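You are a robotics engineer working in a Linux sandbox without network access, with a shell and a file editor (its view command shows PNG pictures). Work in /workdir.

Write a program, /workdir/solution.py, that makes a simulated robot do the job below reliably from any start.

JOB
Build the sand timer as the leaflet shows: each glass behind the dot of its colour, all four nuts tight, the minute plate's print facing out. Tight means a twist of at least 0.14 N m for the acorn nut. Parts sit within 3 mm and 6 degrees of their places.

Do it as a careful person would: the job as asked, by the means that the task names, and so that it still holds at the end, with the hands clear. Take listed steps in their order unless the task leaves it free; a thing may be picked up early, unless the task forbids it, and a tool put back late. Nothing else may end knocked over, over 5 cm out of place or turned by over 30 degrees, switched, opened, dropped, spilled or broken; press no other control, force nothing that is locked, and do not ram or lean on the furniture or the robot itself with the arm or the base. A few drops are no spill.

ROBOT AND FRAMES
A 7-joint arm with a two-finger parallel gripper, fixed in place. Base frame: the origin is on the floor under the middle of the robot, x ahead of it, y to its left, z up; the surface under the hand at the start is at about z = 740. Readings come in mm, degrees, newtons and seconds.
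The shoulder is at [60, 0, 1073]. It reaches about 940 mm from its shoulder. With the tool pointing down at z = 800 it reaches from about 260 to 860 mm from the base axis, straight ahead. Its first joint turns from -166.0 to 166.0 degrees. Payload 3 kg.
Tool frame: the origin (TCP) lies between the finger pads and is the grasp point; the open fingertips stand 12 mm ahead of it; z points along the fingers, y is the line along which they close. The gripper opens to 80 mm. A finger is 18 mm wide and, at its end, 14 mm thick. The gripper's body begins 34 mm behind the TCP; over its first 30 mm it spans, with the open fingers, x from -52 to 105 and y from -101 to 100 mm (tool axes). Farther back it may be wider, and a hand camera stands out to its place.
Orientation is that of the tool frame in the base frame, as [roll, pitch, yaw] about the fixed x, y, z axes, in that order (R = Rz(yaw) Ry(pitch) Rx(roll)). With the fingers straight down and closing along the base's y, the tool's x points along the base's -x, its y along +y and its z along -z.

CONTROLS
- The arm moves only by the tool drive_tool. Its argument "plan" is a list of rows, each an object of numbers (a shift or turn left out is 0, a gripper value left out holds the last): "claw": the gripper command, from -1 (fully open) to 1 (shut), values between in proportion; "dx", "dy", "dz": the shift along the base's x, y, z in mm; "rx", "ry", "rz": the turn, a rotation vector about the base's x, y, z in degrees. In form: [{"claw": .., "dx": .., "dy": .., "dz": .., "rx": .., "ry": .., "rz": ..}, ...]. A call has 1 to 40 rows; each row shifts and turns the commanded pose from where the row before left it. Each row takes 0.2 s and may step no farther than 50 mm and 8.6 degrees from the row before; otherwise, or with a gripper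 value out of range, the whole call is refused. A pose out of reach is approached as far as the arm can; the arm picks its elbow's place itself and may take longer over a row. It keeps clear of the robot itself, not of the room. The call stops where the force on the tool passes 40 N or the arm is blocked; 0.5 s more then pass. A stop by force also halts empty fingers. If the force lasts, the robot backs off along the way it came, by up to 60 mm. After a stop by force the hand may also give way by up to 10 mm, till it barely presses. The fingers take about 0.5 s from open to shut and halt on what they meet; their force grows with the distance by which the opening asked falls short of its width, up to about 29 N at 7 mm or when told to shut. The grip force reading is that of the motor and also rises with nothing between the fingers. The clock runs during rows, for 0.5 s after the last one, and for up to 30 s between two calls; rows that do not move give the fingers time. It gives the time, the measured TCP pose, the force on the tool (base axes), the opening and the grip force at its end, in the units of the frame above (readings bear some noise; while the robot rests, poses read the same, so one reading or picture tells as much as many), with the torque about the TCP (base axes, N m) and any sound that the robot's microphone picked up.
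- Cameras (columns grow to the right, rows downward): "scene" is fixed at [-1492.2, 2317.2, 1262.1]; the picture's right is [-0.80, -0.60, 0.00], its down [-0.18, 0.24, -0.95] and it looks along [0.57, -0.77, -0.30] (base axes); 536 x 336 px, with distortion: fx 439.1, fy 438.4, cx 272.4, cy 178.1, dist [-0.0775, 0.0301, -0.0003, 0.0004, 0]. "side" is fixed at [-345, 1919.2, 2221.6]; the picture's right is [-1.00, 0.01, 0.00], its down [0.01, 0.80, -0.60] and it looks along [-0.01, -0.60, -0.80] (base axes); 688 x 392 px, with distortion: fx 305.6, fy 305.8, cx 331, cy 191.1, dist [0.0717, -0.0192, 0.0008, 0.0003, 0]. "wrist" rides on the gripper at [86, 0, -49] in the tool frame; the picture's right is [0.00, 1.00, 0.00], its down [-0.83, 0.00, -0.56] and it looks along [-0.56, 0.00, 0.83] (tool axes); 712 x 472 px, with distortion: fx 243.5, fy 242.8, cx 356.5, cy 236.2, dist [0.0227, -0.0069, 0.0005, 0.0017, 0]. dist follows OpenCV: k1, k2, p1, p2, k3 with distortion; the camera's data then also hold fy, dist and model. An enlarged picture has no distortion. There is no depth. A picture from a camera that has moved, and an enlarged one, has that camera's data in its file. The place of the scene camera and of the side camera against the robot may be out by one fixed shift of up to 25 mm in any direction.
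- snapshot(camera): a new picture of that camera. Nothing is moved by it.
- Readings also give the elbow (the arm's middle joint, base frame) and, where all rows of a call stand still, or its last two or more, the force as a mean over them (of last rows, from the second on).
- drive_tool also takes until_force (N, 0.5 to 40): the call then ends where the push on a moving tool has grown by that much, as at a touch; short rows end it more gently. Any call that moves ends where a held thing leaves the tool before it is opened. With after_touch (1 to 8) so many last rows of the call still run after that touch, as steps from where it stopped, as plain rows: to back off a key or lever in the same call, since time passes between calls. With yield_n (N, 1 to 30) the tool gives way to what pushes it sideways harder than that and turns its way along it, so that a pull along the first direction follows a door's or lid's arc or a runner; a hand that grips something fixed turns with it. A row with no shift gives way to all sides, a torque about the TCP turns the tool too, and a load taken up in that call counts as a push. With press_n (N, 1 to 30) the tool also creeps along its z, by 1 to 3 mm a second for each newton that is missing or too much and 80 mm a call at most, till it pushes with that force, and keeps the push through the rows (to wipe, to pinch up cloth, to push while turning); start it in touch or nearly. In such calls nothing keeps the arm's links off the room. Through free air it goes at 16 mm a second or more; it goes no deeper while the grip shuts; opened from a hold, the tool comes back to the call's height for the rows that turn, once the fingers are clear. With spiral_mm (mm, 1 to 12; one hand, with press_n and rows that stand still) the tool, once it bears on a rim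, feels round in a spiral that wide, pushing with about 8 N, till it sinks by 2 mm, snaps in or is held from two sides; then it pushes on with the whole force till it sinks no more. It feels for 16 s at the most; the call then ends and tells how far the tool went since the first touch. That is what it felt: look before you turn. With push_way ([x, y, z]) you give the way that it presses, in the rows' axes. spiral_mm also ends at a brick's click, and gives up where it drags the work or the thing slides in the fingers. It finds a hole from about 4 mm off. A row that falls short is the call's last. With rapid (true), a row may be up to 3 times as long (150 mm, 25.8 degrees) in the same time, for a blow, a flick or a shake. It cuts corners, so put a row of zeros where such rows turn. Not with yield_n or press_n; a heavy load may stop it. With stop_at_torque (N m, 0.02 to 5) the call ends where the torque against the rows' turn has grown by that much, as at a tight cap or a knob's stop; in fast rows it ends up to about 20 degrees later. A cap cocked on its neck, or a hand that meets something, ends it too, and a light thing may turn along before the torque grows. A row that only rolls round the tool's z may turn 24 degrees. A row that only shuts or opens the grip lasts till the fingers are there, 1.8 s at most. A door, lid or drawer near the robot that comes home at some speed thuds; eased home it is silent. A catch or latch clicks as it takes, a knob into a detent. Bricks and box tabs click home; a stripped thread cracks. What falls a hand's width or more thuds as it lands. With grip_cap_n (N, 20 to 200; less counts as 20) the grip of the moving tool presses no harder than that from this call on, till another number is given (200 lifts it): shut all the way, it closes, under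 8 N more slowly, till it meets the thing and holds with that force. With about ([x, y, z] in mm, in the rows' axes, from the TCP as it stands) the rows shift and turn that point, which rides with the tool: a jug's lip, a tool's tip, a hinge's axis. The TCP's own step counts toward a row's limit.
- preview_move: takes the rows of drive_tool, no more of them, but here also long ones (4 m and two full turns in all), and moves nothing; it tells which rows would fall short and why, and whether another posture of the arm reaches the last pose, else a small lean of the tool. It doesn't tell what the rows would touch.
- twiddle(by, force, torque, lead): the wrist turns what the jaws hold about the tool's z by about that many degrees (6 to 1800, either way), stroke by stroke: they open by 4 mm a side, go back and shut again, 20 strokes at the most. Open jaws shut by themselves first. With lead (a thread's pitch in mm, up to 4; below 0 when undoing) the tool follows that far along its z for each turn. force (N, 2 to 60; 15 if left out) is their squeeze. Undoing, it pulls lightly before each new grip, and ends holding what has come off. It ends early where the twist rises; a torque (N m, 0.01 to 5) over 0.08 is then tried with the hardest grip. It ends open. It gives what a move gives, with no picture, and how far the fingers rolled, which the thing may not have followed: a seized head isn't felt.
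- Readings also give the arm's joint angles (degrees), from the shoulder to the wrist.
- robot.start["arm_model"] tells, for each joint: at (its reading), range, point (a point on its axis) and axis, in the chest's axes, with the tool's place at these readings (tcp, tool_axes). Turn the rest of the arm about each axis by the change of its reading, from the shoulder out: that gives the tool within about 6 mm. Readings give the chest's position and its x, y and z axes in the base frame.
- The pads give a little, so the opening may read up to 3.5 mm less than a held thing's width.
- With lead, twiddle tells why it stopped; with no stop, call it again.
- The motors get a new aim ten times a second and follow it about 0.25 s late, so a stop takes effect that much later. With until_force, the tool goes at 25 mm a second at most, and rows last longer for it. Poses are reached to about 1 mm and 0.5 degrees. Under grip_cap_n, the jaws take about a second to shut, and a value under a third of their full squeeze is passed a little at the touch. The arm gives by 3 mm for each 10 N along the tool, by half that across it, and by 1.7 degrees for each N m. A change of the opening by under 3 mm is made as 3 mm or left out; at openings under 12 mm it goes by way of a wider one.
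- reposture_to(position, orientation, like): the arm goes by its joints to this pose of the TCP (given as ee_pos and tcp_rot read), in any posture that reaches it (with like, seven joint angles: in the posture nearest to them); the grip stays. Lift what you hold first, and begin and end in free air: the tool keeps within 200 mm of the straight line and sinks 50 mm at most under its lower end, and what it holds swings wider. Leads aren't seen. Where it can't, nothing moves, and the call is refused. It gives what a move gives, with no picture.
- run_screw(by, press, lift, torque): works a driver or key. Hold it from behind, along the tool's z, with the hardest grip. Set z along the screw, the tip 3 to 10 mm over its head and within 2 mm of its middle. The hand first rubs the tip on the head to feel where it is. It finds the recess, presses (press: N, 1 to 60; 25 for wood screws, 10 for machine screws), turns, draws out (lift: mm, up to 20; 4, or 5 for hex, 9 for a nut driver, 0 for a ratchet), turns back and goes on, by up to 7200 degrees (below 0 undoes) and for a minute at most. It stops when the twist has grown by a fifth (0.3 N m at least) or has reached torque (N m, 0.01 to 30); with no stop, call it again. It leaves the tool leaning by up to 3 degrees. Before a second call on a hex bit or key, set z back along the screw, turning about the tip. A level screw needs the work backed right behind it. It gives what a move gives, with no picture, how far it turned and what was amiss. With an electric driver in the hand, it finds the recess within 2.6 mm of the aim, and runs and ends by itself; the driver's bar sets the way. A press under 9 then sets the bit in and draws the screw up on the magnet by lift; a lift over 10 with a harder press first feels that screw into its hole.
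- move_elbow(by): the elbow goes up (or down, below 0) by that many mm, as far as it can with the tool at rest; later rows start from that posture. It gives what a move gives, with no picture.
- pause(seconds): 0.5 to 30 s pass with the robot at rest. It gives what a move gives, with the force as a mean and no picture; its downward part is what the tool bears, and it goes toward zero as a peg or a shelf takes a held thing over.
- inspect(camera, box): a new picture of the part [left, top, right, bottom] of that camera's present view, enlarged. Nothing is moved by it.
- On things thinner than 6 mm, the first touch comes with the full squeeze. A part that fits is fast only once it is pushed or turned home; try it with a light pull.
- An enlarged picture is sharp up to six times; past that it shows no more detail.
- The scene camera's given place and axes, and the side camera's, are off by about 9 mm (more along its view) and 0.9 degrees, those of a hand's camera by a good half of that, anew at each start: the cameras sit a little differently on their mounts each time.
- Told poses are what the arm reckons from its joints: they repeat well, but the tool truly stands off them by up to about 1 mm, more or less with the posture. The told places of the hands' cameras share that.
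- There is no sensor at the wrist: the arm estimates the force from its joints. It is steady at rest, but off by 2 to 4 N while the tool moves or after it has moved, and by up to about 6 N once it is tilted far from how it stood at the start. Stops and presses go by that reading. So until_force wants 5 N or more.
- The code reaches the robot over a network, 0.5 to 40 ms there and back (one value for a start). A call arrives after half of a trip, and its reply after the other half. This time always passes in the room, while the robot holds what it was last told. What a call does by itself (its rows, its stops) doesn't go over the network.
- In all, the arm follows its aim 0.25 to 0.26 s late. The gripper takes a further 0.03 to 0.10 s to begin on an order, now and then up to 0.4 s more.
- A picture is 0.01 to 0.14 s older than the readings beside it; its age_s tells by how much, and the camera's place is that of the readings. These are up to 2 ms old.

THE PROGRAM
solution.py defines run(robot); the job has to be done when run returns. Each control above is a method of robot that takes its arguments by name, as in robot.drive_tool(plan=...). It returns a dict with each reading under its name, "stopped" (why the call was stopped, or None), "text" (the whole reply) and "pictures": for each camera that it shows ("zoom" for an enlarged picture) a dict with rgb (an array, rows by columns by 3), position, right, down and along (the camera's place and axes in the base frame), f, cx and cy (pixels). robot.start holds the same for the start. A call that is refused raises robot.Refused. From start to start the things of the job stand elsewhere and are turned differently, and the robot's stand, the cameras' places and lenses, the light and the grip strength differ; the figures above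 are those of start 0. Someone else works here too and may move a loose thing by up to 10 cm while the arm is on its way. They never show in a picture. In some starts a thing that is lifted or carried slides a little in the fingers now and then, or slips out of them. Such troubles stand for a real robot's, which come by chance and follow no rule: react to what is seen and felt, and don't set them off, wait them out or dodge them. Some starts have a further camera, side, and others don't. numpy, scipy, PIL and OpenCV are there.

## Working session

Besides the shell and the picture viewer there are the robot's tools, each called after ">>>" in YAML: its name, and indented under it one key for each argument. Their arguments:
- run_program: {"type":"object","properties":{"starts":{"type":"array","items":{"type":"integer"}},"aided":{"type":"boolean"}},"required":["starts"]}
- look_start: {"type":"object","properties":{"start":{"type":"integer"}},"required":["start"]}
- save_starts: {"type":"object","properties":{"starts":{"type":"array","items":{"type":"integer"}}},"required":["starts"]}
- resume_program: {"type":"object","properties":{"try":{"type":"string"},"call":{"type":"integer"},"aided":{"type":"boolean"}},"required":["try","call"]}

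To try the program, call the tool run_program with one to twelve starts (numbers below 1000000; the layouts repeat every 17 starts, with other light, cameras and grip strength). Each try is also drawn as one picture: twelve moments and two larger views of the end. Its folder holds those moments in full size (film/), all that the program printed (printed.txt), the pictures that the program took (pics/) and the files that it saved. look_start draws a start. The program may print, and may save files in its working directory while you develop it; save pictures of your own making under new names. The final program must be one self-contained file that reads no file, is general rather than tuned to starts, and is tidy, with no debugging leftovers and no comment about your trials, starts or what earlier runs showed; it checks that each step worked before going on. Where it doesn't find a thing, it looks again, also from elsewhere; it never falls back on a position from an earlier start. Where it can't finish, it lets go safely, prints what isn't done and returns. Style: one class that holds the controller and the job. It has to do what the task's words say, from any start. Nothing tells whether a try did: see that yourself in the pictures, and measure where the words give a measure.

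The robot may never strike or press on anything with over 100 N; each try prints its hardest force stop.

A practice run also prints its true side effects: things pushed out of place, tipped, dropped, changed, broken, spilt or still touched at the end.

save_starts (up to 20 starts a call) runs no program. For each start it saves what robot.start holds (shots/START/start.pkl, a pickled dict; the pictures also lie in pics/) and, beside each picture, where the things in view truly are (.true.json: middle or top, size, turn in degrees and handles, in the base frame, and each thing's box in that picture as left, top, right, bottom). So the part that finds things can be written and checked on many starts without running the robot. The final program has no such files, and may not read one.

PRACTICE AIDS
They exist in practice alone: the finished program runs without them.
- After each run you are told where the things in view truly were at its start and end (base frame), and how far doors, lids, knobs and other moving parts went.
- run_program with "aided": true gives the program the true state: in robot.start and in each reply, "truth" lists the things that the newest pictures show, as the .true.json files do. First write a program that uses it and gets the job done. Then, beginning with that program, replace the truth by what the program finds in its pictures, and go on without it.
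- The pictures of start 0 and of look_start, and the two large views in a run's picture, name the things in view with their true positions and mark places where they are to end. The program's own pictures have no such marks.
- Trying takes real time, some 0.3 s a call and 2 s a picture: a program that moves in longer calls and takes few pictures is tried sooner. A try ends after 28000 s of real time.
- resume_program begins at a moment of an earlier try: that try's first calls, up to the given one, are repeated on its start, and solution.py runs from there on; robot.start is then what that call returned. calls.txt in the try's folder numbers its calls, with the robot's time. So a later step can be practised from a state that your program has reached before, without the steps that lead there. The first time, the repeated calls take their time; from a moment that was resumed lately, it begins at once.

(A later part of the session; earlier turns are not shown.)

```bash
cd /workdir; sed -n 1,290p src/f_scene.py
```

```text
# ---------------------------------------------------------------- finding things

# The kit's colours as polygons over log(red / green) and log(blue / green), each less that of the table.
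TINTS = {
    "table": [(-0.15, -0.15), (0.06, -0.15), (0.06, 0.09), (-0.15, 0.09)],
    "steel": [(0.08, 0.03), (0.28, 0.03), (0.26, 0.3), (0, 0.3), (0, 0.12), (0.08, 0.1)],
    "ivory": [(0.1, -0.2), (0.29, -0.26), (0.29, 0.02), (0.1, 0.02)],
    "wood": [(0.3, -0.06), (0.4, -0.05), (0.56, -0.35), (0.62, -0.55), (0.47, -0.55), (0.3, -0.35)],
    "walnut": [(0.29, 0.2), (0.3, 0.05), (0.41, -0.05), (0.57, -0.35), (0.72, -0.4), (0.68, -0.1), (0.42, 0.2)],
    "yellow": [(0, -2), (0.8, -2), (0.62, -0.6), (0.46, -0.55), (0.29, -0.35), (0.15, -0.25), (0, -0.3)],
    "red": [(0.72, -0.2), (2, -0.2), (2, 0.5), (0.55, 0.5), (0.6, 0.1)],
    "blue": [(-0.5, 0.36), (0.35, 0.36), (0.35, 2), (-0.5, 2)],
}
PALETTE = np.zeros((256, 256), np.uint8)
for number, polygon in enumerate(TINTS.values(), 1):
    cv2.fillPoly(PALETTE, [np.round(np.array(polygon) * 64 + 128).astype(np.int32)], number)
COLOURS = {"seat": ("wood",), "cap": ("steel",), "nut": ("yellow",), "spindle": ("wood",), "glass": ("blue", "yellow", "red")}
FLOORS = {"glass": (0, 6), "spindle": (0, 8)}
# The leans in which a part that is not upright may come to rest.
LEANS = {"seat": (90, 180), "glass": (90,), "cap": (90, 118, 180), "spindle": (90,), "nut": (90, 117)}
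LEAST_SCORE = {"seat": 0.74, "glass": 0.55, "cap": 0.6, "spindle": 0.55, "top": 0.5, "nut": 0.65, "plate": 0.65}
SURE_SCORE = {"seat": 0.82, "glass": 0.55, "cap": 0.66, "spindle": 0.55, "nut": 0.88, "plate": 0.78}
SANDS, PALE = ("blue", "yellow", "red"), ("ivory", "steel")
PLATE_FACE = corners(range(-60, 61, 6), (0,), (13, 26, 29))
CELL, CELLS = 3.0, (560, 760)
MAP = np.array([[CELL, 0, -500], [0, CELL, -1140], [0, 0, 1]])


def tint(rgb):
    level = np.log(cv2.GaussianBlur(rgb.astype(np.float32), (0, 0), 0.8) + 6)
    return level[..., ::2] - level[..., 1:2]


def table_tint(rgb):
    """The table's tint in a picture that shows mostly table."""
    tints = tint(rgb).reshape(-1, 2)[::7]
    middle = np.median(tints[tints[:, 0] <= np.percentile(tints[:, 0], 40)], axis=0)
    return np.median(tints[(np.abs(tints - middle) < 0.08).all(1)], axis=0)


def coloured(view, *colours):
    """The mask of a view's pixels that have one of some colours."""
    if not hasattr(view, "colours"):
        index = np.clip((tint(view.rgb) - view.table) * 64 + 128.5, 0, 255).astype(np.uint8)
        view.colours = PALETTE[index[..., 1], index[..., 0]] * ~view.hidden
    return np.isin(np.arange(256), [1 + list(TINTS).index(colour) for colour in colours])[view.colours]


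def flatten(view, mask, height):
    """A view's mask as it falls on the map of a level plane, from 0 to 1."""
    plane = (inverse(view.pose) @ shift(z=height))[:3, [0, 1, 3]] @ MAP
    lens = np.array([[view.focal, 0, view.centre[0]], [0, view.focal, view.centre[1]], [0, 0, 1]])
    return cv2.warpPerspective(mask.astype(np.float32), lens @ plane, CELLS, flags=cv2.INTER_LINEAR | cv2.WARP_INVERSE_MAP)


def votes(views, height, *colours):
    """For each cell of the map at a height, the share of the views of it that show one of some colours."""
    seen = sum(flatten(view, ~view.hidden, height) for view in views)
    return sum(flatten(view, coloured(view, *colours), height) for view in views) / np.maximum(seen, 1.5)


def seen_through(views, height):
    """The cells of the map at a height through which some view shows the bare table."""
    masks = (morph(coloured(view, "table"), cv2.MORPH_ERODE, 3) for view in views)
    return sum(flatten(view, mask, height) for view, mask in zip(views, masks)) > 0.8


def cell_points(cells):
    return cells * CELL + MAP[:2, 2]


def cells_within(points):
    """The cells of the map inside the convex hull of some points."""
    hull = cv2.convexHull(np.round((points[:, :2] - MAP[:2, 2]) / CELL).astype(np.int32))
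    return cv2.fillConvexPoly(np.zeros(CELLS[::-1], np.uint8), hull, 1) > 0


def morph(mask, operation, size):
    disc = np.hypot(*np.indices((size, size)) - size // 2) < size / 2
    return cv2.morphologyEx(mask.astype(np.uint8), operation, disc.astype(np.uint8)) > 0


def oblong(points):
    """The smallest oblong round some points: its pose, with x along it, its length and its width."""
    middle, (length, width), angle = cv2.minAreaRect(points[:, :2].astype(np.float32))
    return shift(*middle) @ turn(z=angle + 90 * (width > length)), max(length, width) + CELL, min(length, width) + CELL


def patches(mask):
    """For each patch of a mask: its pixels, as rows of column and row."""
    count, labels, boxes, _ = cv2.connectedComponentsWithStats(mask.astype(np.uint8))
    return [np.argwhere(labels[y:y + h, x:x + w] == label)[:, ::-1] + [x, y]
            for label, (x, y, w, h, area) in enumerate(boxes) if label and area > 3]


def find_base(views, table):
    """The base's pose, found by its row of three dots, and the dots' colours from -x to +x."""
    best = 0.3, None, None
    for view in views:
        dots = []
        for colour in SANDS:
            for patch in patches(coloured(view, colour)):
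                points = cast(view, patch, table + DECK)
                if all(5 < side < 22 for side in cv2.minAreaRect(points[:, :2].astype(np.float32))[1]):
                    dots.append((colour, points.mean(0)))
        for row in permutations(dots, 3):
            colours, (first, middle, last) = zip(*row)
            if len(set(colours)) == 3 and abs(np.linalg.norm(last - first) - 92) < 7 \
                    and np.linalg.norm(first + last - 2 * middle) < 6:
                pose = shift(*middle) @ turn(z=heading(last - first)) @ shift(0, -DOT_Y, -DECK)
                near = crop([view], pose[:3, 3], 130)
                pose = refine(near, base_edges, pose, 2 * np.eye(6), (4, 2, 1))
                score = match(near, base_edges, pose, 1.0) - match(near, base_edges, pose @ shift(0, 2 * DOT_Y) @ turn(z=180), 1.0) / 2
                if score > best[0]:
                    best = score, shift(*apply(pose, [0, 0, DECK])[:2], table) @ turn(z=heading(pose[:3, 0])), colours
    return best[1:]


def calibrate(views, base):
    """From views of the base: the correction to the camera's told pose, the base's pose and the misfit in mm."""
    pairs = []
    for view in views:
        guesses = search([view], bare_base_edges, base, grid_shifts(24, 2), 3)[0], find_base([view], base[2, 3])[0]
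        poses = [refine([view], bare_base_edges, guess, 3 * np.eye(6), (4, 3, 2, 1, 0.6, 0.4))
                 for guess in guesses if guess is not None]
        pose = max(poses, key=lambda pose: match([view], bare_base_edges, pose))
        points, pixels, normals = snap(view, bare_base_edges, pose, 0.5)
        if match([view], bare_base_edges, pose) > 0.8 and len(points) > 250:
            pairs.append((view, apply(inverse(pose), points), pixels, normals))

    def unpack(x):
        return shift(*x[:3]) @ turn(*x[3:6]), nudge(base, np.r_[x[6:9], 0, 0, x[9]])

    def errors(x):
        correction, pose = unpack(x)
        rows = [x[:10] / [20, 20, 20, 2, 2, 2, 50, 50, 0.25, 10], x[10:] / np.tile([0.2] * 3 + [0.04] * 3, len(pairs))]
        for (view, points, pixels, normals), play in zip(pairs, x[10:].reshape(-1, 6)):
            camera = SimpleNamespace(pose=nudge(view.pose @ correction, play), focal=view.focal, centre=view.centre)
            seen, depth = project(camera, apply(pose, points))
            rows.append(((seen - pixels) * normals).sum(1) * depth / view.focal * 3)
        return np.concatenate(rows)

    if len(pairs) < 3:
        return np.eye(4), base, np.inf
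    rough = least_squares(errors, np.zeros(10 + 6 * len(pairs)), max_nfev=8)
    fit = least_squares(errors, rough.x, loss="soft_l1", max_nfev=12)
    return *unpack(fit.x), np.abs(fit.x[10:].reshape(-1, 6)[:, :3]).max()


def find_table(bare):
    """The corners of the table's top, counter-clockwise, from the cells seen bare."""
    pose, length, width = oblong(cell_points(max(patches(morph(bare, cv2.MORPH_OPEN, 5)), key=len)))
    return apply(pose, np.array([(1, 1, 0), (-1, 1, 0), (-1, -1, 0), (1, -1, 0)]) * [length / 2, width / 2, 0])


def find_leaflet(views, table, covered):
    """The leaflet's pose, at the middle of its foot with y leading back, from the cells that it covers."""
    paper = covered & (votes(views, table, *PALE) > 0.5)
    sheets = patches(morph(paper, cv2.MORPH_OPEN, 5))
    if not sheets:
        return None
    hull = cv2.convexHull(cell_points(max(sheets, key=len)).astype(np.float32))
    hull = cv2.approxPolyDP(hull, 8, True)[:, 0]
    sides = [shift(*(a + b) / 2, table) @ turn(z=heading(b - a)) for a, b in zip(hull, np.roll(hull, -1, 0))]
    poses = []
    for side in sides:
        if side[:2, 1] @ unit(side[:2, 3]) > 0.7:
            near = crop(views, side[:3, 3] + [0, 0, 20], 260, 4)
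            shifts = grid_shifts(1, 1 / 20, side[:3, :2].T * [[100], [20]])
            pose = shift(*shifts[match_shifts(near, leaflet_edges, side, shifts, 5).argmax()]) @ side
            pose = refine(near, leaflet_edges, pose, LEVEL * 5, (10, 6, 3, 2))
            poses.append((match(near, leaflet_edges, pose, 3), pose))
    score, pose = max(poses, key=lambda entry: entry[0], default=(0, None))
    return pose if score > 0.5 else None


def foot_of(kind, pose):
    """The height of a part's lowest point."""
    return apply(pose, np.vstack(SOLIDS[kind]))[:, 2].min()


def resting(kind, spot, yaw, lean):
    """The pose of a part that leans by some angle and touches the level of a spot."""
    pose = turn(z=yaw) @ turn(y=lean) @ shift(z=-HEIGHTS[kind] / 2)
    return shift(*spot) @ shift(z=-foot_of(kind, pose)) @ pose


def middle_of(part):
    return apply(part.pose, [0, 0, HEIGHTS[part.kind] / 2])


def is_upright(part):
    return part.pose[2, 2] > 0.9


def is_level(pose):
    """Whether a pose stands exactly upright, as that of the plate does only in its block."""
    return np.isclose(pose[2, 2], 1)


def edges_of(kind, pose):
    return fallen_plate_edges if kind == "plate" and not is_level(pose) else EDGES[kind]


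def search(views, edges, pose, shifts, slack):
    """The best of some shifts of a pose, and its match."""
    scores = match_shifts(views, edges, pose, shifts, slack)
    return shift(*shifts[scores.argmax()]) @ pose, scores.max()


def overlap(views, kind, pose):
    """How well a turned part's silhouette agrees with what is not bare table in the views, from 0 to 1."""
    both = either = 0
    for view in views:
        shape = SimpleNamespace(**{**vars(view), "hidden": np.zeros_like(view.hidden)})
        hide(shape, [apply(pose, solid) for solid in SOLIDS[kind]])
        scale = view.focal / project(view, pose[:3, 3])[1]
        around = cv2.distanceTransform((~shape.hidden).astype(np.uint8), cv2.DIST_L2, 3) < 7 * scale
        seen = np.where(shape.hidden, ~coloured(view, "table"), coloured(view, *COLOURS[kind])) & around & ~view.hidden
        both += (seen & shape.hidden).sum() / scale
        either += ((seen | shape.hidden) & ~view.hidden).sum() / scale
    return both / max(either, 1)


def settle(views, kind, pose, freedom):
    """A part fitted to the views from a close guess, with its score."""
    edges = edges_of(kind, pose)
    pose = refine(views, edges, pose, freedom)
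    score = match(views, edges, pose, 0.5)
    if kind in ("seat", "cap", "nut"):
        share = 0.25 if kind == "cap" else 0.5
        score += share * (overlap(views, kind, pose) - score)
    elif kind == "plate" and views:
        # The timer may hide the plate from all but a few of the views.
        score = np.mean(sorted(match([view], edges, pose, 0.5) * paleness(view, pose) for view in views)[-2:])
    return SimpleNamespace(kind=kind, pose=pose, score=score, colour=None)


def best_of(parts):
    return max(parts, key=lambda part: part.score)


def locate_standing(views, kind, place, reach, table):
    """A turned part that stands within reach of a place, on the table or in its holder."""
    near = crop(views, np.r_[place[:2], table + HEIGHTS[kind] / 2], HEIGHTS[kind] / 2 + reach + 8)
    guesses = [search(near, EDGES[kind], shift(*place[:2], table + floor), grid_shifts(reach, 1.5), 1.5)[0]
               for floor in FLOORS.get(kind, (0,))]
    return best_of(settle(near, kind, guess, LEVEL[:2]) for guess in guesses)


def locate_fallen(views, kind, place, reach, floor):
    """A turned part that lies or stands on its head within reach of a place; for a glass that is the sand's place."""
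    height = HEIGHTS[kind]
    near = crop(views, np.r_[place[:2], floor + RADII[kind]], height * (0.8 if kind == "glass" else 0.5) + reach + 8)
    yaws = {"glass": range(0, 360, 6), "spindle": range(0, 180, 6)}.get(kind, range(0, 360, 20))
    rests = [resting(kind, [*place[:2], floor], yaw, lean) @ shift(z=24 * (kind == "glass"))
             for lean in LEANS[kind] for yaw in (yaws if lean < 180 else [0])]
    rests = [search(near, EDGES[kind], pose, grid_shifts(reach, 1.5), 1.5) for pose in rests]
    rests.sort(key=lambda entry: -entry[1] - overlap(near, kind, entry[0]))
    return best_of(settle(near, kind, pose, LEVEL * [[1], [1], [5]]) for pose, _ in rests[:4])


def locate_top(views, guess):
    """The top, level or propped on something, from a guess at its outline on the table."""
    near = crop(views, guess[:3, 3], 125)
    shifts = np.vstack([grid_shifts(12, 3) + [0, 0, z] for z in (0, 6, 12, 18)])
    leans = (0, 0), (-8, 0), (8, 0), (0, -7), (0, 7)
    guesses = [search(near, top_edges, guess @ turn(z=a) @ turn(*lean), shifts, 3) for a in (-4, 0, 4) for lean in leans]
    guesses.sort(key=lambda entry: -entry[1])
    return best_of(settle(near, "top", refine(near, top_edges, pose, 3 * np.eye(6), (5, 3, 2)), np.eye(6))
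                   for pose, _ in guesses[:3])


def shown_at(view, points, *colours):
    """Which of some points a view shows in one of some colours."""
    pixels = project(view, points)[0]
    inside = in_frame(view, pixels)
    column, row = np.moveaxis((pixels * inside[..., None]).round().astype(int), -1, 0)
    return inside & coloured(view, *colours)[row, column]


def paleness(view, pose):
    """How well a view shows the plate's face as pale and, if it has fallen, as standing out all round; from 0 to 1."""
    sides = [corners(range(-60, 61, 6), (0,), (z,)) for z in (-7, 39) if not is_level(pose)]
    face, *around = (shown_at(view, apply(pose, points), *PALE).mean() for points in [PLATE_FACE] + sides)
    return np.clip(1.6 * (face - max(around, default=0)), 0, 1)
```

```bash
cd /workdir; sed -n 290,520p src/f_scene.py
```

```text
def dots_seen(views, pose):
    """How often the views show a dot of the plate's print where a pose has one, less how often they show a blank."""
    places = apply(pose, corners((-59, -13, 33), (-1.5,), (19.7,)) + np.array([[(0, 0, 0)], [(0, 0, 8)], [(12, 0, -5.5)]]))
    facing = [view for view in views if angle_between(view.pose[:3, 3] - pose[:3, 3], -pose[:3, 1]) < 72]
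    return sum(np.where(dot, -1, 1)[above & beside].sum() for dot, above, beside in (shown_at(view, places, *PALE) for view in facing))


def orient_plate(views, pose, last):
    """Of the four poses with the plate's outline, the one that suits its print, or else is most like its last pose."""
    poses = [pose @ shift(z=16) @ turn(*flip) @ shift(z=-16) for flip in np.r_[np.zeros((1, 3)), 180 * np.eye(3)]]
    return max(poses, key=lambda pose: dots_seen(views, pose) + 0.3 * (pose * last)[:3, :3].sum(0) @ [1, 0.2, 0.2])


def locate_standing_plate(views, guess):
    """The plate standing in its block, from a guess at the block's outline."""
    near = crop(views, guess[:3, 3], 90, 4)
    shifts = grid_shifts(1, 1 / 10, guess[:3, :2].T * [[14], [10]])
    pose = max((search(near, plate_edges, guess @ turn(z=a), shifts, 1.5) for a in range(-8, 9, 2)), key=lambda entry: entry[1])[0]
    return settle(near, "plate", pose, LEVEL)


def fallen_plate_guesses(view, table):
    """Flat poses of the plate, each at the height at which it would fill one of a view's pale patches."""
    eye, guesses = view.pose[:3, 3], []
    for patch in patches(morph(coloured(view, *PALE), cv2.MORPH_OPEN, 5)):
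        pose, length, width = oblong(cast(view, cv2.convexHull(patch)[:, 0], table))
        middle = eye + (shift(z=table) @ pose - shift(*eye))[:3, 3] * min(1, 130 / length)
        if length > 95 and 2.6 < length / width < 12 and middle[2] < table + 175:
            guesses.append(shift(*middle) @ turn(z=heading(pose[:3, 0])))
    return guesses


def locate_fallen_plate(views, guess):
    """The plate, rolled by any angle, from a guess at its middle and its length."""
    face = apply(guess, corners(range(-60, 61, 6), (-8, 0, 8), (0,)))
    near = sorted(crop(views, guess[:3, 3], 100, len(views)), key=lambda view: -shown_at(view, face, *PALE).sum())[:3]
    shifts = corners(*[range(-12, 13, 4)] * 3) @ guess[:3, :3].T
    guesses = [search(near, fallen_plate_edges, guess @ turn(x=roll) @ shift(z=-16), shifts, 3) for roll in range(0, 180, 15)]
    guesses.sort(key=lambda entry: -entry[1])
    rough = (refine(near, fallen_plate_edges, pose, 3 * np.eye(6), (5, 3, 2)) for pose, _ in guesses[:3])
    plate = best_of(settle(near, "plate", pose, np.eye(6)) for pose in rough)
    flat = shift(*middle_of(plate)) @ turn(z=heading(plate.pose[:3, 0])) @ turn(x=90) @ shift(z=-16)
    freedom = np.eye(6)[[0, 1, 2, 5]]
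    flat = settle(near, "plate", refine(near, fallen_plate_edges, flat, 3 * freedom, (5, 3, 2)), freedom)
    return flat if flat.score > plate.score - 0.08 else plate


def find_fallen_plate(views, table, area):
    """The fits of a fallen plate that lie within an area of the map and through which no view shows the table."""
    guesses = [guess for view in views for guess in fallen_plate_guesses(view, table)]
    guesses.sort(key=lambda guess: -sum(paleness(view, guess @ turn(x=90) @ shift(z=-16)) for view in views))
    plates = [locate_fallen_plate(views, guess) for guess in guesses[:6]]
    return [plate for plate in plates if (area & cells_within(middle_of(plate)[None])).any() and middle_of(plate)[2] > table - 3
            and all(shown_at(view, apply(plate.pose, PLATE_FACE), "table").mean() < 0.4 for view in views)]


def find_plate(views, table, area, last):
    """The plate, standing in its block or fallen, if it is found and its print's side is known from sight or its last pose."""
    outlines = oblongs(area & ~seen_through(views, table + 8), (70, 145), (28, 64))
    if last is not None:
        outlines.append(shift(*last[:2, 3]) @ turn(z=heading(last[:3, 0])))
    found = [locate_standing_plate(views, shift(z=table + 5) @ pose) for pose in outlines]
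    if all(plate.score < SURE_SCORE["plate"] for plate in found):
        found += find_fallen_plate(views, table, area)
    for plate in distinct(found)[:1]:
        plate.colour, plate.pose = "ivory", orient_plate(views, plate.pose, plate.pose if last is None else last)
        if last is not None or dots_seen(views, plate.pose) > 0 or dots_seen(views, plate.pose @ turn(z=180)) < 0:
            return plate
    return None


def peaks(scores, least, spacing, most):
    """The places of the highest cells of a map."""
    scores, found = scores.copy(), []
    while len(found) < most and scores.max() > least:
        cell = np.unravel_index(scores.argmax(), scores.shape)[::-1]
        found.append(cell_points(np.array(cell)))
        cv2.circle(scores, tuple(map(int, cell)), int(spacing / CELL), 0, -1)
    return found


def spots(scores, radius):
    """How much each cell of a map stands out as the middle of a round spot."""
    inner, outer = (int(2 * r / CELL) | 1 for r in (0.7 * radius, radius + 10))
    ring = cv2.circle(np.zeros((outer + 2, outer + 2), np.float32), (outer // 2 + 1,) * 2, outer // 2, 1)
    return cv2.blur(scores, (inner, inner)) - cv2.filter2D(scores, -1, ring / ring.sum())


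def oblongs(mask, lengths, widths):
    """The poses of the patches of a map that have a given size."""
    shapes = [oblong(cell_points(patch)) for size in (5, 11) for patch in patches(morph(mask, cv2.MORPH_OPEN, size))]
    return [pose for pose, length, width in shapes if lengths[0] < length < lengths[1] and widths[0] < width < widths[1]]


def distinct(parts):
    """The parts that pass for real, best first, and one for each place."""
    kept = []
    for part in sorted(parts, key=lambda part: -part.score):
        if part.score > LEAST_SCORE[part.kind] and all(np.linalg.norm(middle_of(part) - middle_of(other)) > 18 for other in kept):
            kept.append(part)
    return kept


def find_turned(views, table, area, kind, colour, count):
    """At most so many turned parts of one kind and colour within an area of the map."""
    height, radius = HEIGHTS[kind], RADII[kind]
    low = votes(views, table + 12, colour) * (area & ~seen_through(views, table + 12))
    if kind == "spindle":
        wood = np.minimum(votes(views, table + 60, colour), votes(views, table + 88, colour))
        seeds = peaks(cv2.blur(wood, (3, 3)) * (area & ~seen_through(views, table + 88)), 0.45, 20, 30)
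    elif kind == "glass":
        seeds = peaks(spots(votes(views, table + 28, colour), 15) * (area & ~seen_through(views, table + 28)), 0.25, 20, 3)
    else:
        seeds = peaks(spots(low, radius) * area, 0.25, 20, 14)
    found = [locate_standing(views, kind, seed, 15 if height > 50 else 8, table) for seed in seeds]
    sure = [part for part in distinct(found) if part.score > SURE_SCORE[kind]]
    if len(sure) < count:
        if height > 50:
            seeds = [cell_points(patch).mean(0) for patch in patches(low > 0.5) if 25 < len(patch) < 350]
        seeds = [seed for seed in seeds if all(np.linalg.norm(seed - part.pose[:2, 3]) > 25 for part in sure)]
        found += [locate_fallen(views, kind, seed, 24 if height > 50 else 8, table) for seed in seeds[:8]]
    return distinct(found)[:count]


def find_parts(views, table, area, wanted):
    """The loose parts other than the plate within an area of the map, given a list of the kinds and colours wanted."""
    parts = []
    for kind, colour in dict.fromkeys(wanted):
        if kind == "top":
            outlines = oblongs(area & morph(votes(views, table + 20, colour) > 0.5, cv2.MORPH_CLOSE, 7), (150, 230), (50, 125))
            found = distinct(locate_top(views, shift(z=table) @ pose) for pose in outlines)[:1]
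        else:
            found = find_turned(views, table, area, kind, colour, wanted.count((kind, colour)))
        for part in found:
            part.colour = colour
        parts += found
    return parts


def relocate(view, part, reach, table):
    """A loose part as a view shows it, within reach of where it was."""
    if part.kind in PROFILES and not is_upright(part) and HEIGHTS[part.kind] < 50:
        return locate_fallen([view], part.kind, middle_of(part), reach, foot_of(part.kind, part.pose))
    if part.kind in PROFILES and is_upright(part) and part.pose[2, 3] < table + 10:
        found = locate_standing([view], part.kind, part.pose[:3, 3], reach, table)
        found.pose[:3, :3] = part.pose[:3, :3]
        return found
    edges, turns = edges_of(part.kind, part.pose), (-3, 0, 3) if part.kind in ("top", "plate") else (-8, -4, 0, 4, 8)
    guesses = [search([view], edges, nudge(part.pose, [0, 0, 0, 0, 0, a]), grid_shifts(reach, 1.5), 1.5) for a in turns]
    freedom = np.eye(6) if part.kind == "top" else LEVEL * [[1], [1], [3]]
    return settle([view], part.kind, max(guesses, key=lambda entry: entry[1])[0], freedom)


def by_edges(kind, hold):
    """Whether a held part is the plate, pinched across its width."""
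    return kind == "plate" and abs(hold[1, 2]) > 0.7


def locate_held(view, kind, tool, hold):
    """The pose of a held part as a view shows it, also where it has slid or swung in the fingers."""
    edges, (across, closing, along) = EDGES[kind], tool[:3, :3].T
    freedom, rolls, trust = np.eye(6), (0, -5, 5), 0.05
    if by_edges(kind, hold):
        edges = fallen_plate_edges
    elif kind == "plate":
        freedom, rolls, trust = LEVEL * [[1], [1], [0.3]], (0,), 0.15
    swings = [tool @ shift(z=PAD) @ turn(roll, a) @ shift(z=-PAD) @ hold for roll in rolls for a in range(-24, 25, 4)]
    guesses = [search([view], edges, pose, grid_shifts(9, 1.5, np.array([across, along])), 1.5) for pose in swings]
    guesses.sort(key=lambda entry: -entry[1])
    poses = [refine([view], edges, pose, freedom) for pose in [tool @ hold] + [pose for pose, _ in guesses[:4]]]
    scores = [match([view], edges, pose, 0.5) for pose in poses]
    scores[0] += trust
    pose = poses[np.argmax(scores)]
    if HEIGHTS[kind] > 50 and angle_between(pose[:3, 2], (tool @ hold)[:3, 2]) < 1.6:
        # The pads square a tall part more truly than a picture can show.
        pose = shift(*apply(pose, [0, 0, 60]) - apply(tool @ hold, [0, 0, 60])) @ tool @ hold
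        pose = refine([view], edges, pose, np.eye(6)[:3], (0.6, 0.4, 0.4))
    return pose


def bright_strip(view, pose):
    """Where, along a pose's y, a view shows the middle of a bright strip, 3 mm wide, that runs along its x."""
    across = np.arange(-8, 8.1, 0.2)
    pixels = project(view, apply(pose, corners(np.arange(-10, 11), across, (0,))))[0].reshape(-1, len(across), 2)
    light = sample(view.rgb, pixels).min(2).mean(0)
    return across[np.convolve(light, np.ones(15), "same").argmax()]


def locate_fitted(view, kind, place, shifts):
    """How far a part sits from its place, searching over some shifts; None if the view doesn't show it there."""
    pose = refine([view], EDGES[kind], search([view], EDGES[kind], place, shifts, 0.7)[0], np.eye(6)[:3])
    return pose[:3, 3] - place[:3, 3] if match([view], EDGES[kind], pose, 0.5) > (0.6 if kind == "nut" else 0.4) else None


def plate_in_slot(end, out):
    """The plate's pose on the base with one end so far out over the slot's rim and the other on the slot's floor."""
    pitch = np.degrees(np.arcsin(SLOT_DEPTH / (130 - out)))
    return shift(end * SLOT_END, SLOT_Y, DECK) @ turn(y=-end * pitch) @ shift(x=end * (out - 65))


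def locate_in_slot(view, base):
    """The plate in the base's slot: its score, the end that stands out (0 for neither), how far, and its top's sway in y."""
    floor = shift(0, SLOT_Y, DECK - SLOT_DEPTH)
    cases = [(0, 0, floor)] + [(end, out, plate_in_slot(end, out)) for end in (-1, 1) for out in range(0, 60, 3)]
    along, across = base[:3, :2].T
    freedom = [[*along, 0, 0, 0], [*across / 3, 0, 0, 0], [0, 0, 0, *along], [0, 0, 0, 0, 0, 0.3]]
    fits = []
    for end, out, pose in cases:
        leaning = [base @ floor @ turn(x=lean) @ inverse(floor) @ pose for lean in range(-8, 9, 2)]
        pose = max(leaning, key=lambda pose: match([view], plate_edges, pose, 1.0))
        pose = refine([view], plate_edges, pose, freedom, (1.0, 0.6, 0.4))
        fits.append(SimpleNamespace(score=match([view], plate_edges, pose, 0.5), end=end, out=out,
                                    sway=apply(inverse(base) @ pose, [0, 0, HEIGHTS["plate"]])[1] - SLOT_Y))
    return best_of(fits)


def find_fixtures(covered, parts, table):
    """Points over the low things that are no loose parts: the racks, the plate's block and whatever else is there."""
    for part in parts:
        if part.pose[2, 3] < table + {"top": 17, "plate": 0}.get(part.kind, 3) or not is_upright(part):
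            covered = covered & ~morph(cells_within(apply(part.pose, np.vstack(SOLIDS[part.kind]))), cv2.MORPH_DILATE, 5)
    points = cell_points(2 * np.argwhere(morph(covered, cv2.MORPH_OPEN, 5)[::2, ::2])[:, ::-1])
    return np.c_[points, np.full(len(points), table + 16)]


def find_walls(outline):
    """The table's edges other than the one toward the robot, as inward normals and offsets: walls may stand there."""
    normals = unit(np.roll(outline, -1, 0) - outline)[:, 1::-1] * [-1, 1]
    return sorted(zip(normals, (normals * outline[:, :2]).sum(1)), key=lambda wall: wall[1])[:3]
```

```bash
cd /workdir; cat devwrap.py; cat exp20.py; ls runs | tail -30; ls runs/034_start157 | head -50
```

```text
# ================= development wrapper =================
import pickle, time, traceback, os, sys
np.set_printoptions(legacy='1.25', suppress=True, precision=1, linewidth=200)
LOG = open('log.txt', 'w')
class Proxy:
    def __init__(s, robot, n):
        s._r = robot; s.n = n; s.start = robot.start; s.Refused = robot.Refused; s.t = robot.start['time']; s.truth = robot.start.get('truth')
    def __getattr__(s, name):
        f = getattr(s._r, name)
        def g(**kw):
            try: r = f(**kw)
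            except s.Refused as e:
                log('REFUSED', name, str(e)[:200]); raise
            s.n += 1; s.t = r.get('time', s.t); s.truth = r.get('truth', s.truth)
            if name != 'inspect' and (r.get('stopped') or name == 'twiddle' or 'sound' in r['text']):
                log('  ', name, 'pos', r['ee_pos'], 'F', r['ft_force'], 'gap', r['finger_gap'], (r['stopped'] or '')[:70], [x[:90] for x in r['text'].split('\n') if 'sound' in x or 'roll' in x])
            return r
        return g
PX = None
def log(*a):
    print('%4d %6.1f' % (PX.n, PX.t), *a, file=LOG, flush=True)
def draw(view, items, name):
    s = 500 / view.rgb.shape[1]
    im = cv2.resize(view.rgb[..., ::-1].copy(), None, fx=s, fy=s, interpolation=cv2.INTER_AREA)
    for edges, pose, col in items:
        for p in outline(view, edges, pose)[1]:
            cv2.circle(im, tuple(np.round(((p + .5) * s - .5) * 16).astype(int)), 8, col, -1, cv2.LINE_AA, 4)
    cv2.imwrite('o%04d_%s.jpg' % (PX.n, name), im, [cv2.IMWRITE_JPEG_QUALITY, 88])
def tiltof(T): return np.degrees(np.arcsin(np.clip([T[2, 0], T[2, 1]], -1, 1)))
def near_truth(kind, P):
    key = {'base': 'base', 'top': 'top'}.get(kind, kind)
    c = [t for t in (PX.truth or []) if key in t['name'] and 'centre' in t]
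    if not c: return ''
    t = min(c, key=lambda t: np.linalg.norm(np.array(t['centre']) - P))
    return 'TRUE-est %s yaw %s tilt %s' % (np.array(t['centre']) - P, t.get('yaw'), t.get('tilt'))
class Dev(TimerBuilder):
    def look(s, *a, **k):
        s._v = v = super().look(*a, **k)
        if OPT.get('save'): pickle.dump(dict(view=v, tool=s.tool, gap=s.gap, base=s.base, held=s.held, steps=s.steps), open('v%04d.pkl' % PX.n, 'wb'))
        return v
    def fit_base(s, views, guess, reach):
        pose, score = super().fit_base(views, guess, reach)
        log('  base', 'score %.2f' % score, 'd', difference(guess, pose)[[0, 1, 2, 5]], near_truth('base', apply(pose, [0, -12, 68.5])))
        if views: draw(views[0], [(timer_edges([x for x in s.steps if x.placed]), pose, (0, 255, 255))], 'base')
        return pose, score
    def sight_rod(s, step):
        b0 = s.base; super().sight_rod(step); rod = s.base @ shift(*step.pose[:2, 3])
        log('  rod %.2f' % match([s._v], tip_edges, rod, .2), 'd', (s.base - b0)[:3, 3], near_truth('base', apply(s.base, [0, -12, 68.5])))
        draw(s._v, [(tip_edges, rod, (255, 0, 0))], 'rod')
    def sight(s, part, reach):
        p0 = part.pose
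        try: return super().sight(part, reach)
        finally:
            log('  sight', part.kind, 'match %.2f' % match([s._v], edges_of(part.kind, part.pose), part.pose, 0.5), 'd', difference(p0, part.pose), near_truth(part.kind, middle_of(part)))
            draw(s._v, [(edges_of(part.kind, part.pose), part.pose, (0, 255, 255))], 'sight_' + part.kind)
    def sight_held(s):
        h0 = s.held.hold; super().sight_held(); e = fallen_plate_edges if by_edges(s.held.kind, h0) else EDGES[s.held.kind]
        free = refine([s._v], e, s.tool @ s.held.hold, np.c_[s.tool[:3, :3].T, np.zeros((3, 3))])
        log('  held', s.held.kind, 'match %.2f -> %.2f' % (match([s._v], e, s.tool @ h0, 0.5), match([s._v], e, s.tool @ s.held.hold, 0.5)), 'd', difference(h0, s.held.hold),
            'free %.2f' % match([s._v], e, free, 0.5), difference(s.held.hold, inverse(s.tool) @ free)[:3], near_truth(s.held.kind, apply(s.tool @ s.held.hold, [0, 0, HEIGHTS[s.held.kind] / 2])))
        draw(s._v, [(e, s.tool @ s.held.hold, (0, 255, 255))], 'held_' + s.held.kind)
    def sight_fitted(s, step):
        r = super().sight_fitted(step); e = EDGES[step.kind]; place = s.base @ step.pose
        pose = place if r is None else shift(*r) @ place
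        log('  check %.2f' % match([s._v], e, pose, 0.5), r); draw(s._v, [(e, pose, (0, 255, 255))], 'fitted_' + step.kind); return r
    def sight_plate(s):
        r = super().sight_plate(); log('  check plate %.2f' % r.score, r.end, r.out, 'sway %.1f' % r.sway, near_truth('plate', apply(s.base, [0, SLOT_Y, 30])))
        draw(s._v, [(plate_edges, s.base @ (plate_in_slot(r.end, r.out) if r.end else shift(0, SLOT_Y, 14)), (0, 255, 255))], 'slot'); return r
    def sight_edge(s):
        r = super().sight_edge(); log('  edge %.2f' % r, [t['foot_top_z'] for t in PX.truth or [] if 'plate' in t['name']]); cv2.imwrite('o%04d_edge.jpg' % PX.n, s._v.rgb[..., ::-1]); return r
    def push_plate(s, step):
        log('PUSH'); super().push_plate(step)
    def move(s, *a, **k):
        super().move(*a, **k)
        if k.get('step', 45) <= 4: log('  pre-err', difference(s.tool, s.aim), 'F', s.reading['ft_force'])
    def carry(s, way, goal):
        g = globals(); real = g['low_path']; t = time.process_time(); t0 = PX.t
        def spy(*a):
            p = real(*a); log('  path', None if p is None else np.round(lowest(a[1], np.array(p), [a[-1]])).astype(int).tolist(), 'cpu %.1f' % (time.process_time() - t)); return p
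        g['low_path'] = spy
        try: super().carry(way, goal)
        finally: g['low_path'] = real
        log('  carried in %.1f' % (PX.t - t0), 'joints off', np.array(s.reading['joint angles']) - postures(s.arm, [goal])[0][0], 'err', difference(s.tool, goal))
    def grip(s, gap):
        super().grip(gap); log('  grip', gap, '->', s.gap, s.reading['grasp_force'])
    def feel(s, goal, *a, **k):
        r = super().feel(goal, *a, **k); log('  feel', r, 'short by', difference(s.tool, goal)[:3], difference(s.tool, goal)[3:], 'F', s.reading['ft_force']); return r
    def take(s, way):
        log('TAKE', way.part.kind, way.part.colour, middle_of(way.part), 'upright' if is_upright(way.part) else 'LYING', 'tilt', tiltof(way.pose), 'merit %.0f' % way.merit)
        super().take(way)
    def install(s, way):
        log('INSTALL', s.held.kind, 'at', (inverse(s.base) @ way.pose @ s.held.hold)[:3, 3], 'tilt', tiltof(way.pose), 'merit %.0f' % way.merit); super().install(way)
    def set_down(s):
        log('SET DOWN', s.held.kind); super().set_down(); log('  at', middle_of(s.loose[-1]), is_upright(s.loose[-1]))
    def drag(s, way):
        log('DRAG', way.press[:3, 3], 'by', (way.pose - way.press)[:2, 3], 'tilt', tiltof(way.pose)); super().drag(way); log('  dragged F', s.reading['ft_force'])
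    def shift_timer(s, goal):
        log('SHIFT TIMER', (goal - s.base)[:2, 3]); super().shift_timer(goal)
    def screw(s, *a):
        if OPT.get('noscrew'): s.grip(32); return s.move(shift(z=30) @ s.aim)
        return super().screw(*a)
    def take_stock(s, views):
        r = super().take_stock(views)
        log('STOCK', r, 'base', s.base[:3, 3], '%.1f' % heading(s.base[:3, 0]), 'corr', difference(np.eye(4), s.correction), 'leaflet', s.leaflet is not None)
        for p in s.loose: log('     ', p.kind, p.colour, middle_of(p), '%.2f' % p.score, '' if is_upright(p) else 'LYING')
        return r
    def advance(s):
        pickle.dump({k: v for k, v in vars(s).items() if k not in ('robot', '_v', 'reading') and not callable(v)}, open('ck%04d.pkl' % PX.n, 'wb'))
        if OPT.get('until') and s.due()[0].kind == OPT['until']: raise SystemExit
        t = time.process_time()
        try: super().advance()
        except (RuntimeError, s.robot.Refused) as e:
            log('TROUBLE', e); s._tr = getattr(s, '_tr', 0) + 1
            if s._tr >= OPT.get('troubles', 99): print('Trouble:', e); raise SystemExit
            raise
        finally: log('-- cpu %.1f' % (time.process_time() - t))
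def run(robot):
    global PX
    ck = OPT.get('resume')
    PX = Proxy(robot, int(ck[-8:-4]) if ck else 0)
    if ck:
        b = Dev.__new__(Dev); vars(b).update(pickle.load(open(ck, 'rb'))); b.robot = PX; b._tr = 0
        b.reading = robot.start
        if 'ee_pos' in robot.start: b.read(robot.start)
    else: b = Dev(PX)
    t0 = time.time()
    try:
        if 'experiment' in globals(): experiment(b)
        else: b.run()
    except SystemExit: pass
    except Exception: print(traceback.format_exc()[-900:]); log(traceback.format_exc())
    print('done %d/%d sim %.0f real %.0f cpu %.0f' % (sum(x.done for x in b.steps), len(b.steps), PX.t, time.time() - t0, time.process_time()))
def experiment(b):
    skip = [s for s in b.steps if s.kind in ('seat', 'glass', 'cap', 'nut')]
    for s in skip: s.done = True
    real = type(b).scene
    def scene(without=(), timer=True):
        late = [s for s in skip if b.steps[13].placed]
        for s in late: s.placed = True
        try: return real(b, without, timer)
        finally:
            for s in late: s.placed = False
    b.scene = scene
    def tp():
        t = [t for t in PX.truth if 'plate' in t['name']]
        return t and {k: t[0].get(k) for k in ('centre', 'yaw', 'tilt')}
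    rng = np.random.default_rng(int(abs(PX.start['ee_pos'][0]) * 10))
    left = dict(rows=None if OPT.get('resume') else int(rng.choice([2, 4, 5, 6, 7, 8, 9, 10, 12, 14, 17])))
    drive = b.drive
    def dropping(rows, goal, **o):
        if b.held and b.held.kind == 'plate' and left['rows'] is not None:
            if left['rows'] < len(rows) or o:
                k = min(left['rows'], len(rows) - 1); left['rows'] = None
                rows = [dict(r) for r in rows[:k + 1]]; rows[max(0, k - 1)]['claw'] = 0.3
                b.read(b.robot.drive_tool(plan=rows)); b.aim = b.tool; b.last_plate = b.tool @ b.held.hold
                log('DROP at', b.last_plate[:3, 3], 'base', b.base[:3, 3])
                b.robot.pause(seconds=1); b.read(b.robot.drive_tool(plan=[dict(dz=20)])); b.aim = b.tool
                b.held, b.surveyed = None, False
                raise RuntimeError('the plate has slipped out of the fingers')
            left['rows'] -= len(rows)
        return drive(rows, goal, **o)
    b.drive = dropping
    stock = b.take_stock
    def take_stock(views):
        r = stock(views); log('  true plate', tp())
        for p in b.loose:
            if p.kind == 'plate': log('  plate axes', p.pose[:3, :3].T.round(2).tolist())
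        return r
    b.take_stock = take_stock
    b.run()
032_start193
032_start194
032_start195
032_start196
032_start197
032_start203
033_start137
033_start139
033_start140
033_start144
033_start145
033_start146
033_start147
033_start154
033_start156
033_start157
033_start161
033_start162
034_start137
034_start140
034_start145
034_start157
034_start162
034_start163
034_start164
034_start171
034_start173
034_start174
034_start178
034_start179
calls.txt
ck0000.pkl
ck0062.pkl
ck0071.pkl
ck0087.pkl
ck0097.pkl
ck0113.pkl
ck0123.pkl
ck0125.pkl
ck0163.pkl
ck0172.pkl
ck0174.pkl
ck0212.pkl
ck0221.pkl
ck0237.pkl
ck0247.pkl
ck0263.pkl
ck0277.pkl
ck0289.pkl
ck0299.pkl
ck0306.pkl
ck0344.pkl
ck0351.pkl
ck0389.pkl
ck0396.pkl
ck0434.pkl
ck0444.pkl
film
film.png
log.txt
o0065_sight_spindle.jpg
o0067_sight_spindle.jpg
o0074_base.jpg
o0075_held_spindle.jpg
o0077_base.jpg
o0078_held_spindle.jpg
o0086_base.jpg
o0087_fitted_spindle.jpg
o0091_sight_spindle.jpg
o0093_sight_spindle.jpg
o0100_base.jpg
o0101_held_spindle.jpg
o0103_base.jpg
o0104_held_spindle.jpg
o0112_base.jpg
o0113_fitted_spindle.jpg
o0117_sight_spindle.jpg
o0119_sight_spindle.jpg
o0163_base.jpg
o0166_sight_spindle.jpg
```

```bash
cd /workdir; cat src/a_head.py src/b_geom.py src/c_shapes.py
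```

```text
"""Builds the sand timer in the leaflet's order, guided by the wrist camera and by touch.

Lengths are in mm, angles in degrees, and poses are 4 x 4 matrices in the robot's base frame.
"""
from itertools import permutations, product
from types import SimpleNamespace

import cv2
import numpy as np
from scipy.optimize import least_squares
from scipy.spatial import ConvexHull, KDTree
from scipy.spatial.transform import Rotation


# ---------------------------------------------------------------- geometry

def shift(x=0.0, y=0.0, z=0.0):
    pose = np.eye(4)
    pose[:3, 3] = x, y, z
    return pose


def turn(x=0.0, y=0.0, z=0.0):
    """The pose that turns by a rotation vector."""
    pose = np.eye(4)
    pose[:3, :3] = Rotation.from_rotvec([x, y, z], degrees=True).as_matrix()
    return pose


def inverse(pose):
    result = np.eye(4)
    result[:3, :3] = pose[:3, :3].T
    result[:3, 3] = -pose[:3, :3].T @ pose[:3, 3]
    return result


def apply(pose, points):
    return np.asarray(points, float) @ pose[:3, :3].T + pose[:3, 3]


def nudge(pose, step):
    """Shifts a pose by step[:3] and turns it about its own origin by step[3:], in base axes."""
    result = turn(*step[3:]) @ pose
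    result[:3, 3] = pose[:3, 3] + step[:3]
    return result


def difference(start, goal):
    """The step with which nudge leads from start to goal."""
    rotation = Rotation.from_matrix(goal[:3, :3] @ start[:3, :3].T).as_rotvec(degrees=True)
    return np.r_[goal[:3, 3] - start[:3, 3], rotation]


def heading(vector):
    return np.degrees(np.arctan2(vector[1], vector[0]))


def unit(vector):
    return vector / np.maximum(np.linalg.norm(vector, axis=-1, keepdims=True), 1e-9)


def angle_between(a, b):
    return np.degrees(np.arccos(np.clip(unit(np.asarray(a, float)) @ unit(np.asarray(b, float)), -1, 1)))


def corners(xs, ys, zs):
    return np.array(list(product(xs, ys, zs)), float)


def circle_edge(x, y, z, radius, spacing=1.5):
    """Points along a level circle, each with its tangent, as rows of six numbers."""
    a = np.linspace(0, 2 * np.pi, max(12, int(2 * np.pi * radius / spacing)), endpoint=False)
    return np.c_[x + radius * np.cos(a), y + radius * np.sin(a), z + 0 * a, -np.sin(a), np.cos(a), 0 * a]


def line_edge(a, b, spacing=3.0):
    a, b = np.asarray(a, float), np.asarray(b, float)
    count = max(1, int(np.linalg.norm(b - a) / spacing))
    points = a + np.outer((np.arange(count) + 0.5) / count, b - a)
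    return np.c_[points, np.tile(unit(b - a), (count, 1))]


# ---------------------------------------------------------------- the kit

def mirrored(half, length):
    return half + [(r, length - z) for r, z in reversed(half)]


def lathe(profile, rims, rings=(), solid=None):
    """The edges of a turned part, as a function of the eye's place.

    The profile lists (radius, height) from the bottom's middle round to the top's middle. Rims are the indices
    of its sharp corners, rings are further circles, and solid is the part of it that can't be seen through.
    """
    profile = np.array(profile, float)
    raster = np.zeros((1100, 220), np.uint8)
    cv2.fillPoly(raster, [np.round(np.array(solid or profile) * 10 + [0, 20]).astype(np.int32)], 1)
    raster = cv2.erode(raster, np.ones((5, 5), np.uint8))
    slope = unit(np.diff(profile, axis=0))
    normals = np.c_[slope[:, 1], -slope[:, 0]]
    steps = np.r_[np.arange(0.4, 4, 0.4), np.arange(4, 36, 1.0), np.arange(36, 100, 2.5)]

    def edges(eye):
        rows = [circle_edge(0, 0, z, r) for r, z in rings]
        for i, (r, z) in enumerate(profile[1:-1], 1):
            if r > 0:
                rim = circle_edge(0, 0, z, r, 1.2)
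                sight = eye - rim[:, :3]
                facing = np.c_[(sight[:, :2] * rim[:, :2]).sum(1) / r, sight[:, 2]] @ normals[i - 1:i + 1].T > 0
                rows.append(rim[facing.any(1) if i in rims else facing[:, 0] != facing[:, 1]])
        for (r0, z0), (r1, z1), (nr, nz) in zip(profile, profile[1:], normals):
            cosine = (nr * r0 - nz * (eye[2] - z0)) / (nr * np.hypot(*eye[:2]) + 1e-9)
            if nr > 0.1 and abs(cosine) < 1:
                for a in np.radians(heading(eye)) + np.arccos(cosine) * np.array([-1, 1]):
                    c, s = np.cos(a), np.sin(a)
                    rows.append(line_edge([r0 * c, r0 * s, z0], [r1 * c, r1 * s, z1], 1.2))
        rows = np.vstack(rows)
        ray = rows[:, None, :3] + steps[:, None] * unit(eye - rows[:, :3])[:, None]
        column = np.minimum(np.hypot(ray[..., 0], ray[..., 1]) * 10, 219).astype(int)
        return rows[~raster[np.clip(ray[..., 2] * 10 + 20, 0, 1099).astype(int), column].any(1)]

    return edges


def slab_edges(outline, low, high, eye):
    """The edges that an eye sees of a slab whose outline runs counter-clockwise."""
    rows = []
    near, far = (high, low) if eye[2] > (low + high) / 2 else (low, high)
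    for a, b in zip(outline, np.roll(outline, -1, 0)):
        rows.append(line_edge([*a, near], [*b, near]))
        if (b - a)[1] * (eye[0] - a[0]) > (b - a)[0] * (eye[1] - a[1]):
            rows.append(line_edge([*a, far], [*b, far]))
    return np.vstack(rows)


def four_quarters(quarter):
    half = quarter + [(-x, y) for x, y in reversed(quarter)]
    return np.array(half + [(-x, -y) for x, y in half], float)


# The base's frame lies on the table under the middle pocket; x runs along it and -y is its front.
DECK = 22.0
POCKETS = (-46.0, 0.0, 46.0)
RODS = tuple(product((-80.0, 80.0), (-28.0, 28.0)))
TOP_SEAT, ROD_TIP = 118.7, 137.0
DOT_Y, SLOT_Y, SLOT_END, SLOT_DEPTH = -30.0, -57.0, 65.7, 8.0
BASE_OUTLINE = four_quarters([(105, 46), (103.4, 52), (99, 56.4), (93, 58)]) - [0, 12]
TOP_OUTLINE = four_quarters([(94, 37), (92.5, 40.5), (89, 42), (67.5, 42), (64.5, 40.6), (53, 26.5), (50, 25)])
LEAFLET_WIDTH, LEAFLET_LENGTH, LEAFLET_LEAN = 422.0, 300.0, 30.0
LEAFLET_CORNERS = apply(shift(z=4.5) @ turn(x=-LEAFLET_LEAN), corners((-LEAFLET_WIDTH / 2, LEAFLET_WIDTH / 2), (0,), (0, LEAFLET_LENGTH)))


def leaflet_edges(eye):
    left, top_left, right, top_right = LEAFLET_CORNERS
    return np.vstack([line_edge(left, right, 6), line_edge(left, top_left, 6), line_edge(right, top_right, 6)])


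def base_edges(eye):
    """What shows of the base at every stage of the build: its rim, the dots and the slot."""
    rows = [line_edge([*a, DECK], [*b, DECK]) for a, b in zip(BASE_OUTLINE, np.roll(BASE_OUTLINE, -1, 0))]
    rows += [circle_edge(x, DOT_Y, DECK, 7.5) for x in POCKETS]
    for side in (-1, 1):
        rows.append(line_edge([-64, SLOT_Y + 2 * side, DECK], [64, SLOT_Y + 2 * side, DECK]))
        rows.append(line_edge([side * SLOT_END, SLOT_Y - 1, DECK], [side * SLOT_END, SLOT_Y + 1, DECK], 0.6))
    return np.vstack(rows)


def bare_base_edges(eye):
    rows = [base_edges(eye)] + [circle_edge(x, 0, DECK, 15.6, 2) for x in POCKETS]
    for x, y in RODS:
        across = 2.9 * unit(np.cross(eye - [x, y, 0], [0, 0, 1]))
        rows += [line_edge([x, y, DECK + 3] + side * across, [x, y, ROD_TIP - 12] + side * across, 5) for side in (-1, 1)]
    return np.vstack(rows)


def top_edges(eye):
    face = 12.0 if eye[2] > 6 else 0.0
    holes = [circle_edge(x, 0, face, 9.0) for x in POCKETS] + [circle_edge(x, y, face, 3.8, 1.0) for x, y in RODS]
    return np.vstack([slab_edges(TOP_OUTLINE, 0, 12, eye)] + holes)


def tip_edges(eye):
    """The end of a rod, in a frame on the table under it: the thread's flanks and the narrower flat on top."""
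    across = 2.95 * unit(np.cross(eye, [0, 0, 1]))
    flanks = [line_edge([0, 0, ROD_TIP - 5] + side * across, [0, 0, ROD_TIP - 2] + side * across, 0.4) for side in (-1, 1)]
    flat = circle_edge(0, 0, ROD_TIP, 2, 0.2)
    return np.vstack([flat[flat[:, :2] @ eye[:2] < 0]] + flanks)


def unblocked(rows, eye, steps):
    """The edge points that the boxes round some steps' parts don't hide from an eye."""
    shapes = [apply(step.pose, np.vstack(SOLIDS[step.kind])) for step in steps]
    boxes = np.reshape([(shape.min(0), shape.max(0)) for shape in shapes], (-1, 2, 1, 3))
    shares = (boxes - rows[:, :3]) / (eye - rows[:, :3] + 1e-9)
    enter, leave = shares.min(1).max(-1), shares.max(1).min(-1)
    return rows[~((enter < leave) & (leave > 0)).any(0)]


def timer_edges(steps):
    """The edges that show of the base with the parts of some steps on it, as a function of the eye's place."""
    def edges(eye):
        rows = [unblocked(base_edges(eye), eye, steps)]
        if any(step.kind == "top" for step in steps):
            top = top_edges(eye - [0, 0, TOP_SEAT]) + [0, 0, TOP_SEAT, 0, 0, 0]
            rows.append(unblocked(top, eye, [step for step in steps if step.kind == "nut"]))
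        return np.vstack(rows)

    return edges


def plate_edges(eye):
    """The plate's frame lies on the middle of its lower edge, with the print toward -y."""
    face = np.copysign(1.5, eye[1])
    rows = [line_edge([-65, y, 32], [65, y, 32]) for y in (-1.5, 1.5)]
    for x in (-65, 65):
        rows += [line_edge([x, face, 9], [x, face, 32], 1), line_edge([x, -1.5, 32], [x, 1.5, 32], 1)]
    return np.vstack(rows)


def fallen_plate_edges(eye):
    flat = turn(x=90)
    rows = slab_edges(np.array([(-65, 0), (65, 0), (65, 32), (-65, 32)], float), -1.5, 1.5, eye @ flat[:3, :3])
    return np.c_[apply(flat, rows[:, :3]), apply(flat, rows[:, 3:])]


GLASS_HALF = [(0, 0), (9, 0), (10, 1), (10, 15), (15, 20), (17.1, 25), (17.1, 30), (14.3, 37.5), (8.3, 43.5), (6.8, 47.4)]
PROFILES = {
    "seat": [(0, 0), (13.5, 0), (15.08, 1.5), (15.08, 20), (12.1, 20), (10.6, 18.5), (10.6, 5), (0, 5)],
    "glass": mirrored(GLASS_HALF, 95),
    "cap": [(0, 12), (10.6, 12), (10.6, 1.5), (12.1, 0), (13.58, 0), (13.58, 14.2), (12.8, 15), (8.05, 15), (8.05, 24.5), (5.5, 27), (0, 27)],
    "spindle": mirrored([(0, 20), (3.6, 20), (3.6, 1.5), (5, 0), (9.08, 0), (9.08, 12), (6.6, 15), (8.6, 19), (6.6, 23), (9.08, 38)], 96),
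    "nut": [(0, 10), (3, 10), (3, 0.6), (3.6, 0), (10.1, 0), (11.1, 1), (11.1, 14.1), (5, 16.5), (6.55, 20), (5, 25), (0, 28)],
}
EDGES = {
    "seat": lathe(PROFILES["seat"], rims=(3, 4, 5)),
    "glass": lathe(PROFILES["glass"], rims=(5, 6, 8, 11), rings=((17.1, 65), (17.1, 70)),
                   solid=GLASS_HALF[:7] + [(0.5, 36), (0.5, 43.5), (8.3, 43.5), (6.8, 47.5), (8.3, 51.5), (0, 51.5)]),
    "cap": lathe(PROFILES["cap"], rims=(2, 4, 5, 8, 9)),
    "spindle": lathe(PROFILES["spindle"], rims=(2, 4, 15, 17)),
    "nut": lathe(PROFILES["nut"], rims=(2, 4, 6, 9)),
    "top": top_edges,
    "plate": plate_edges,
}
HEIGHTS = {kind: max(z for _, z in profile) for kind, profile in PROFILES.items()} | {"top": 12, "plate": 32}
RADII = {kind: max(r for r, _ in profile) for kind, profile in PROFILES.items()}
SOLIDS = {kind: [np.vstack([circle_edge(0, 0, z, max(r, 0.1), 4)[:, :3] for r, z in pair]) for pair in zip(profile, profile[1:])]
          for kind, profile in PROFILES.items()}
SOLIDS["top"] = [corners((-94, -56), (-42, 42), (0, 12)), corners((-56, 56), (-25, 25), (0, 12)), corners((56, 94), (-42, 42), (0, 12))]
SOLIDS["plate"] = [corners((-65, 65), (-1.5, 1.5), (0, 32))]
```

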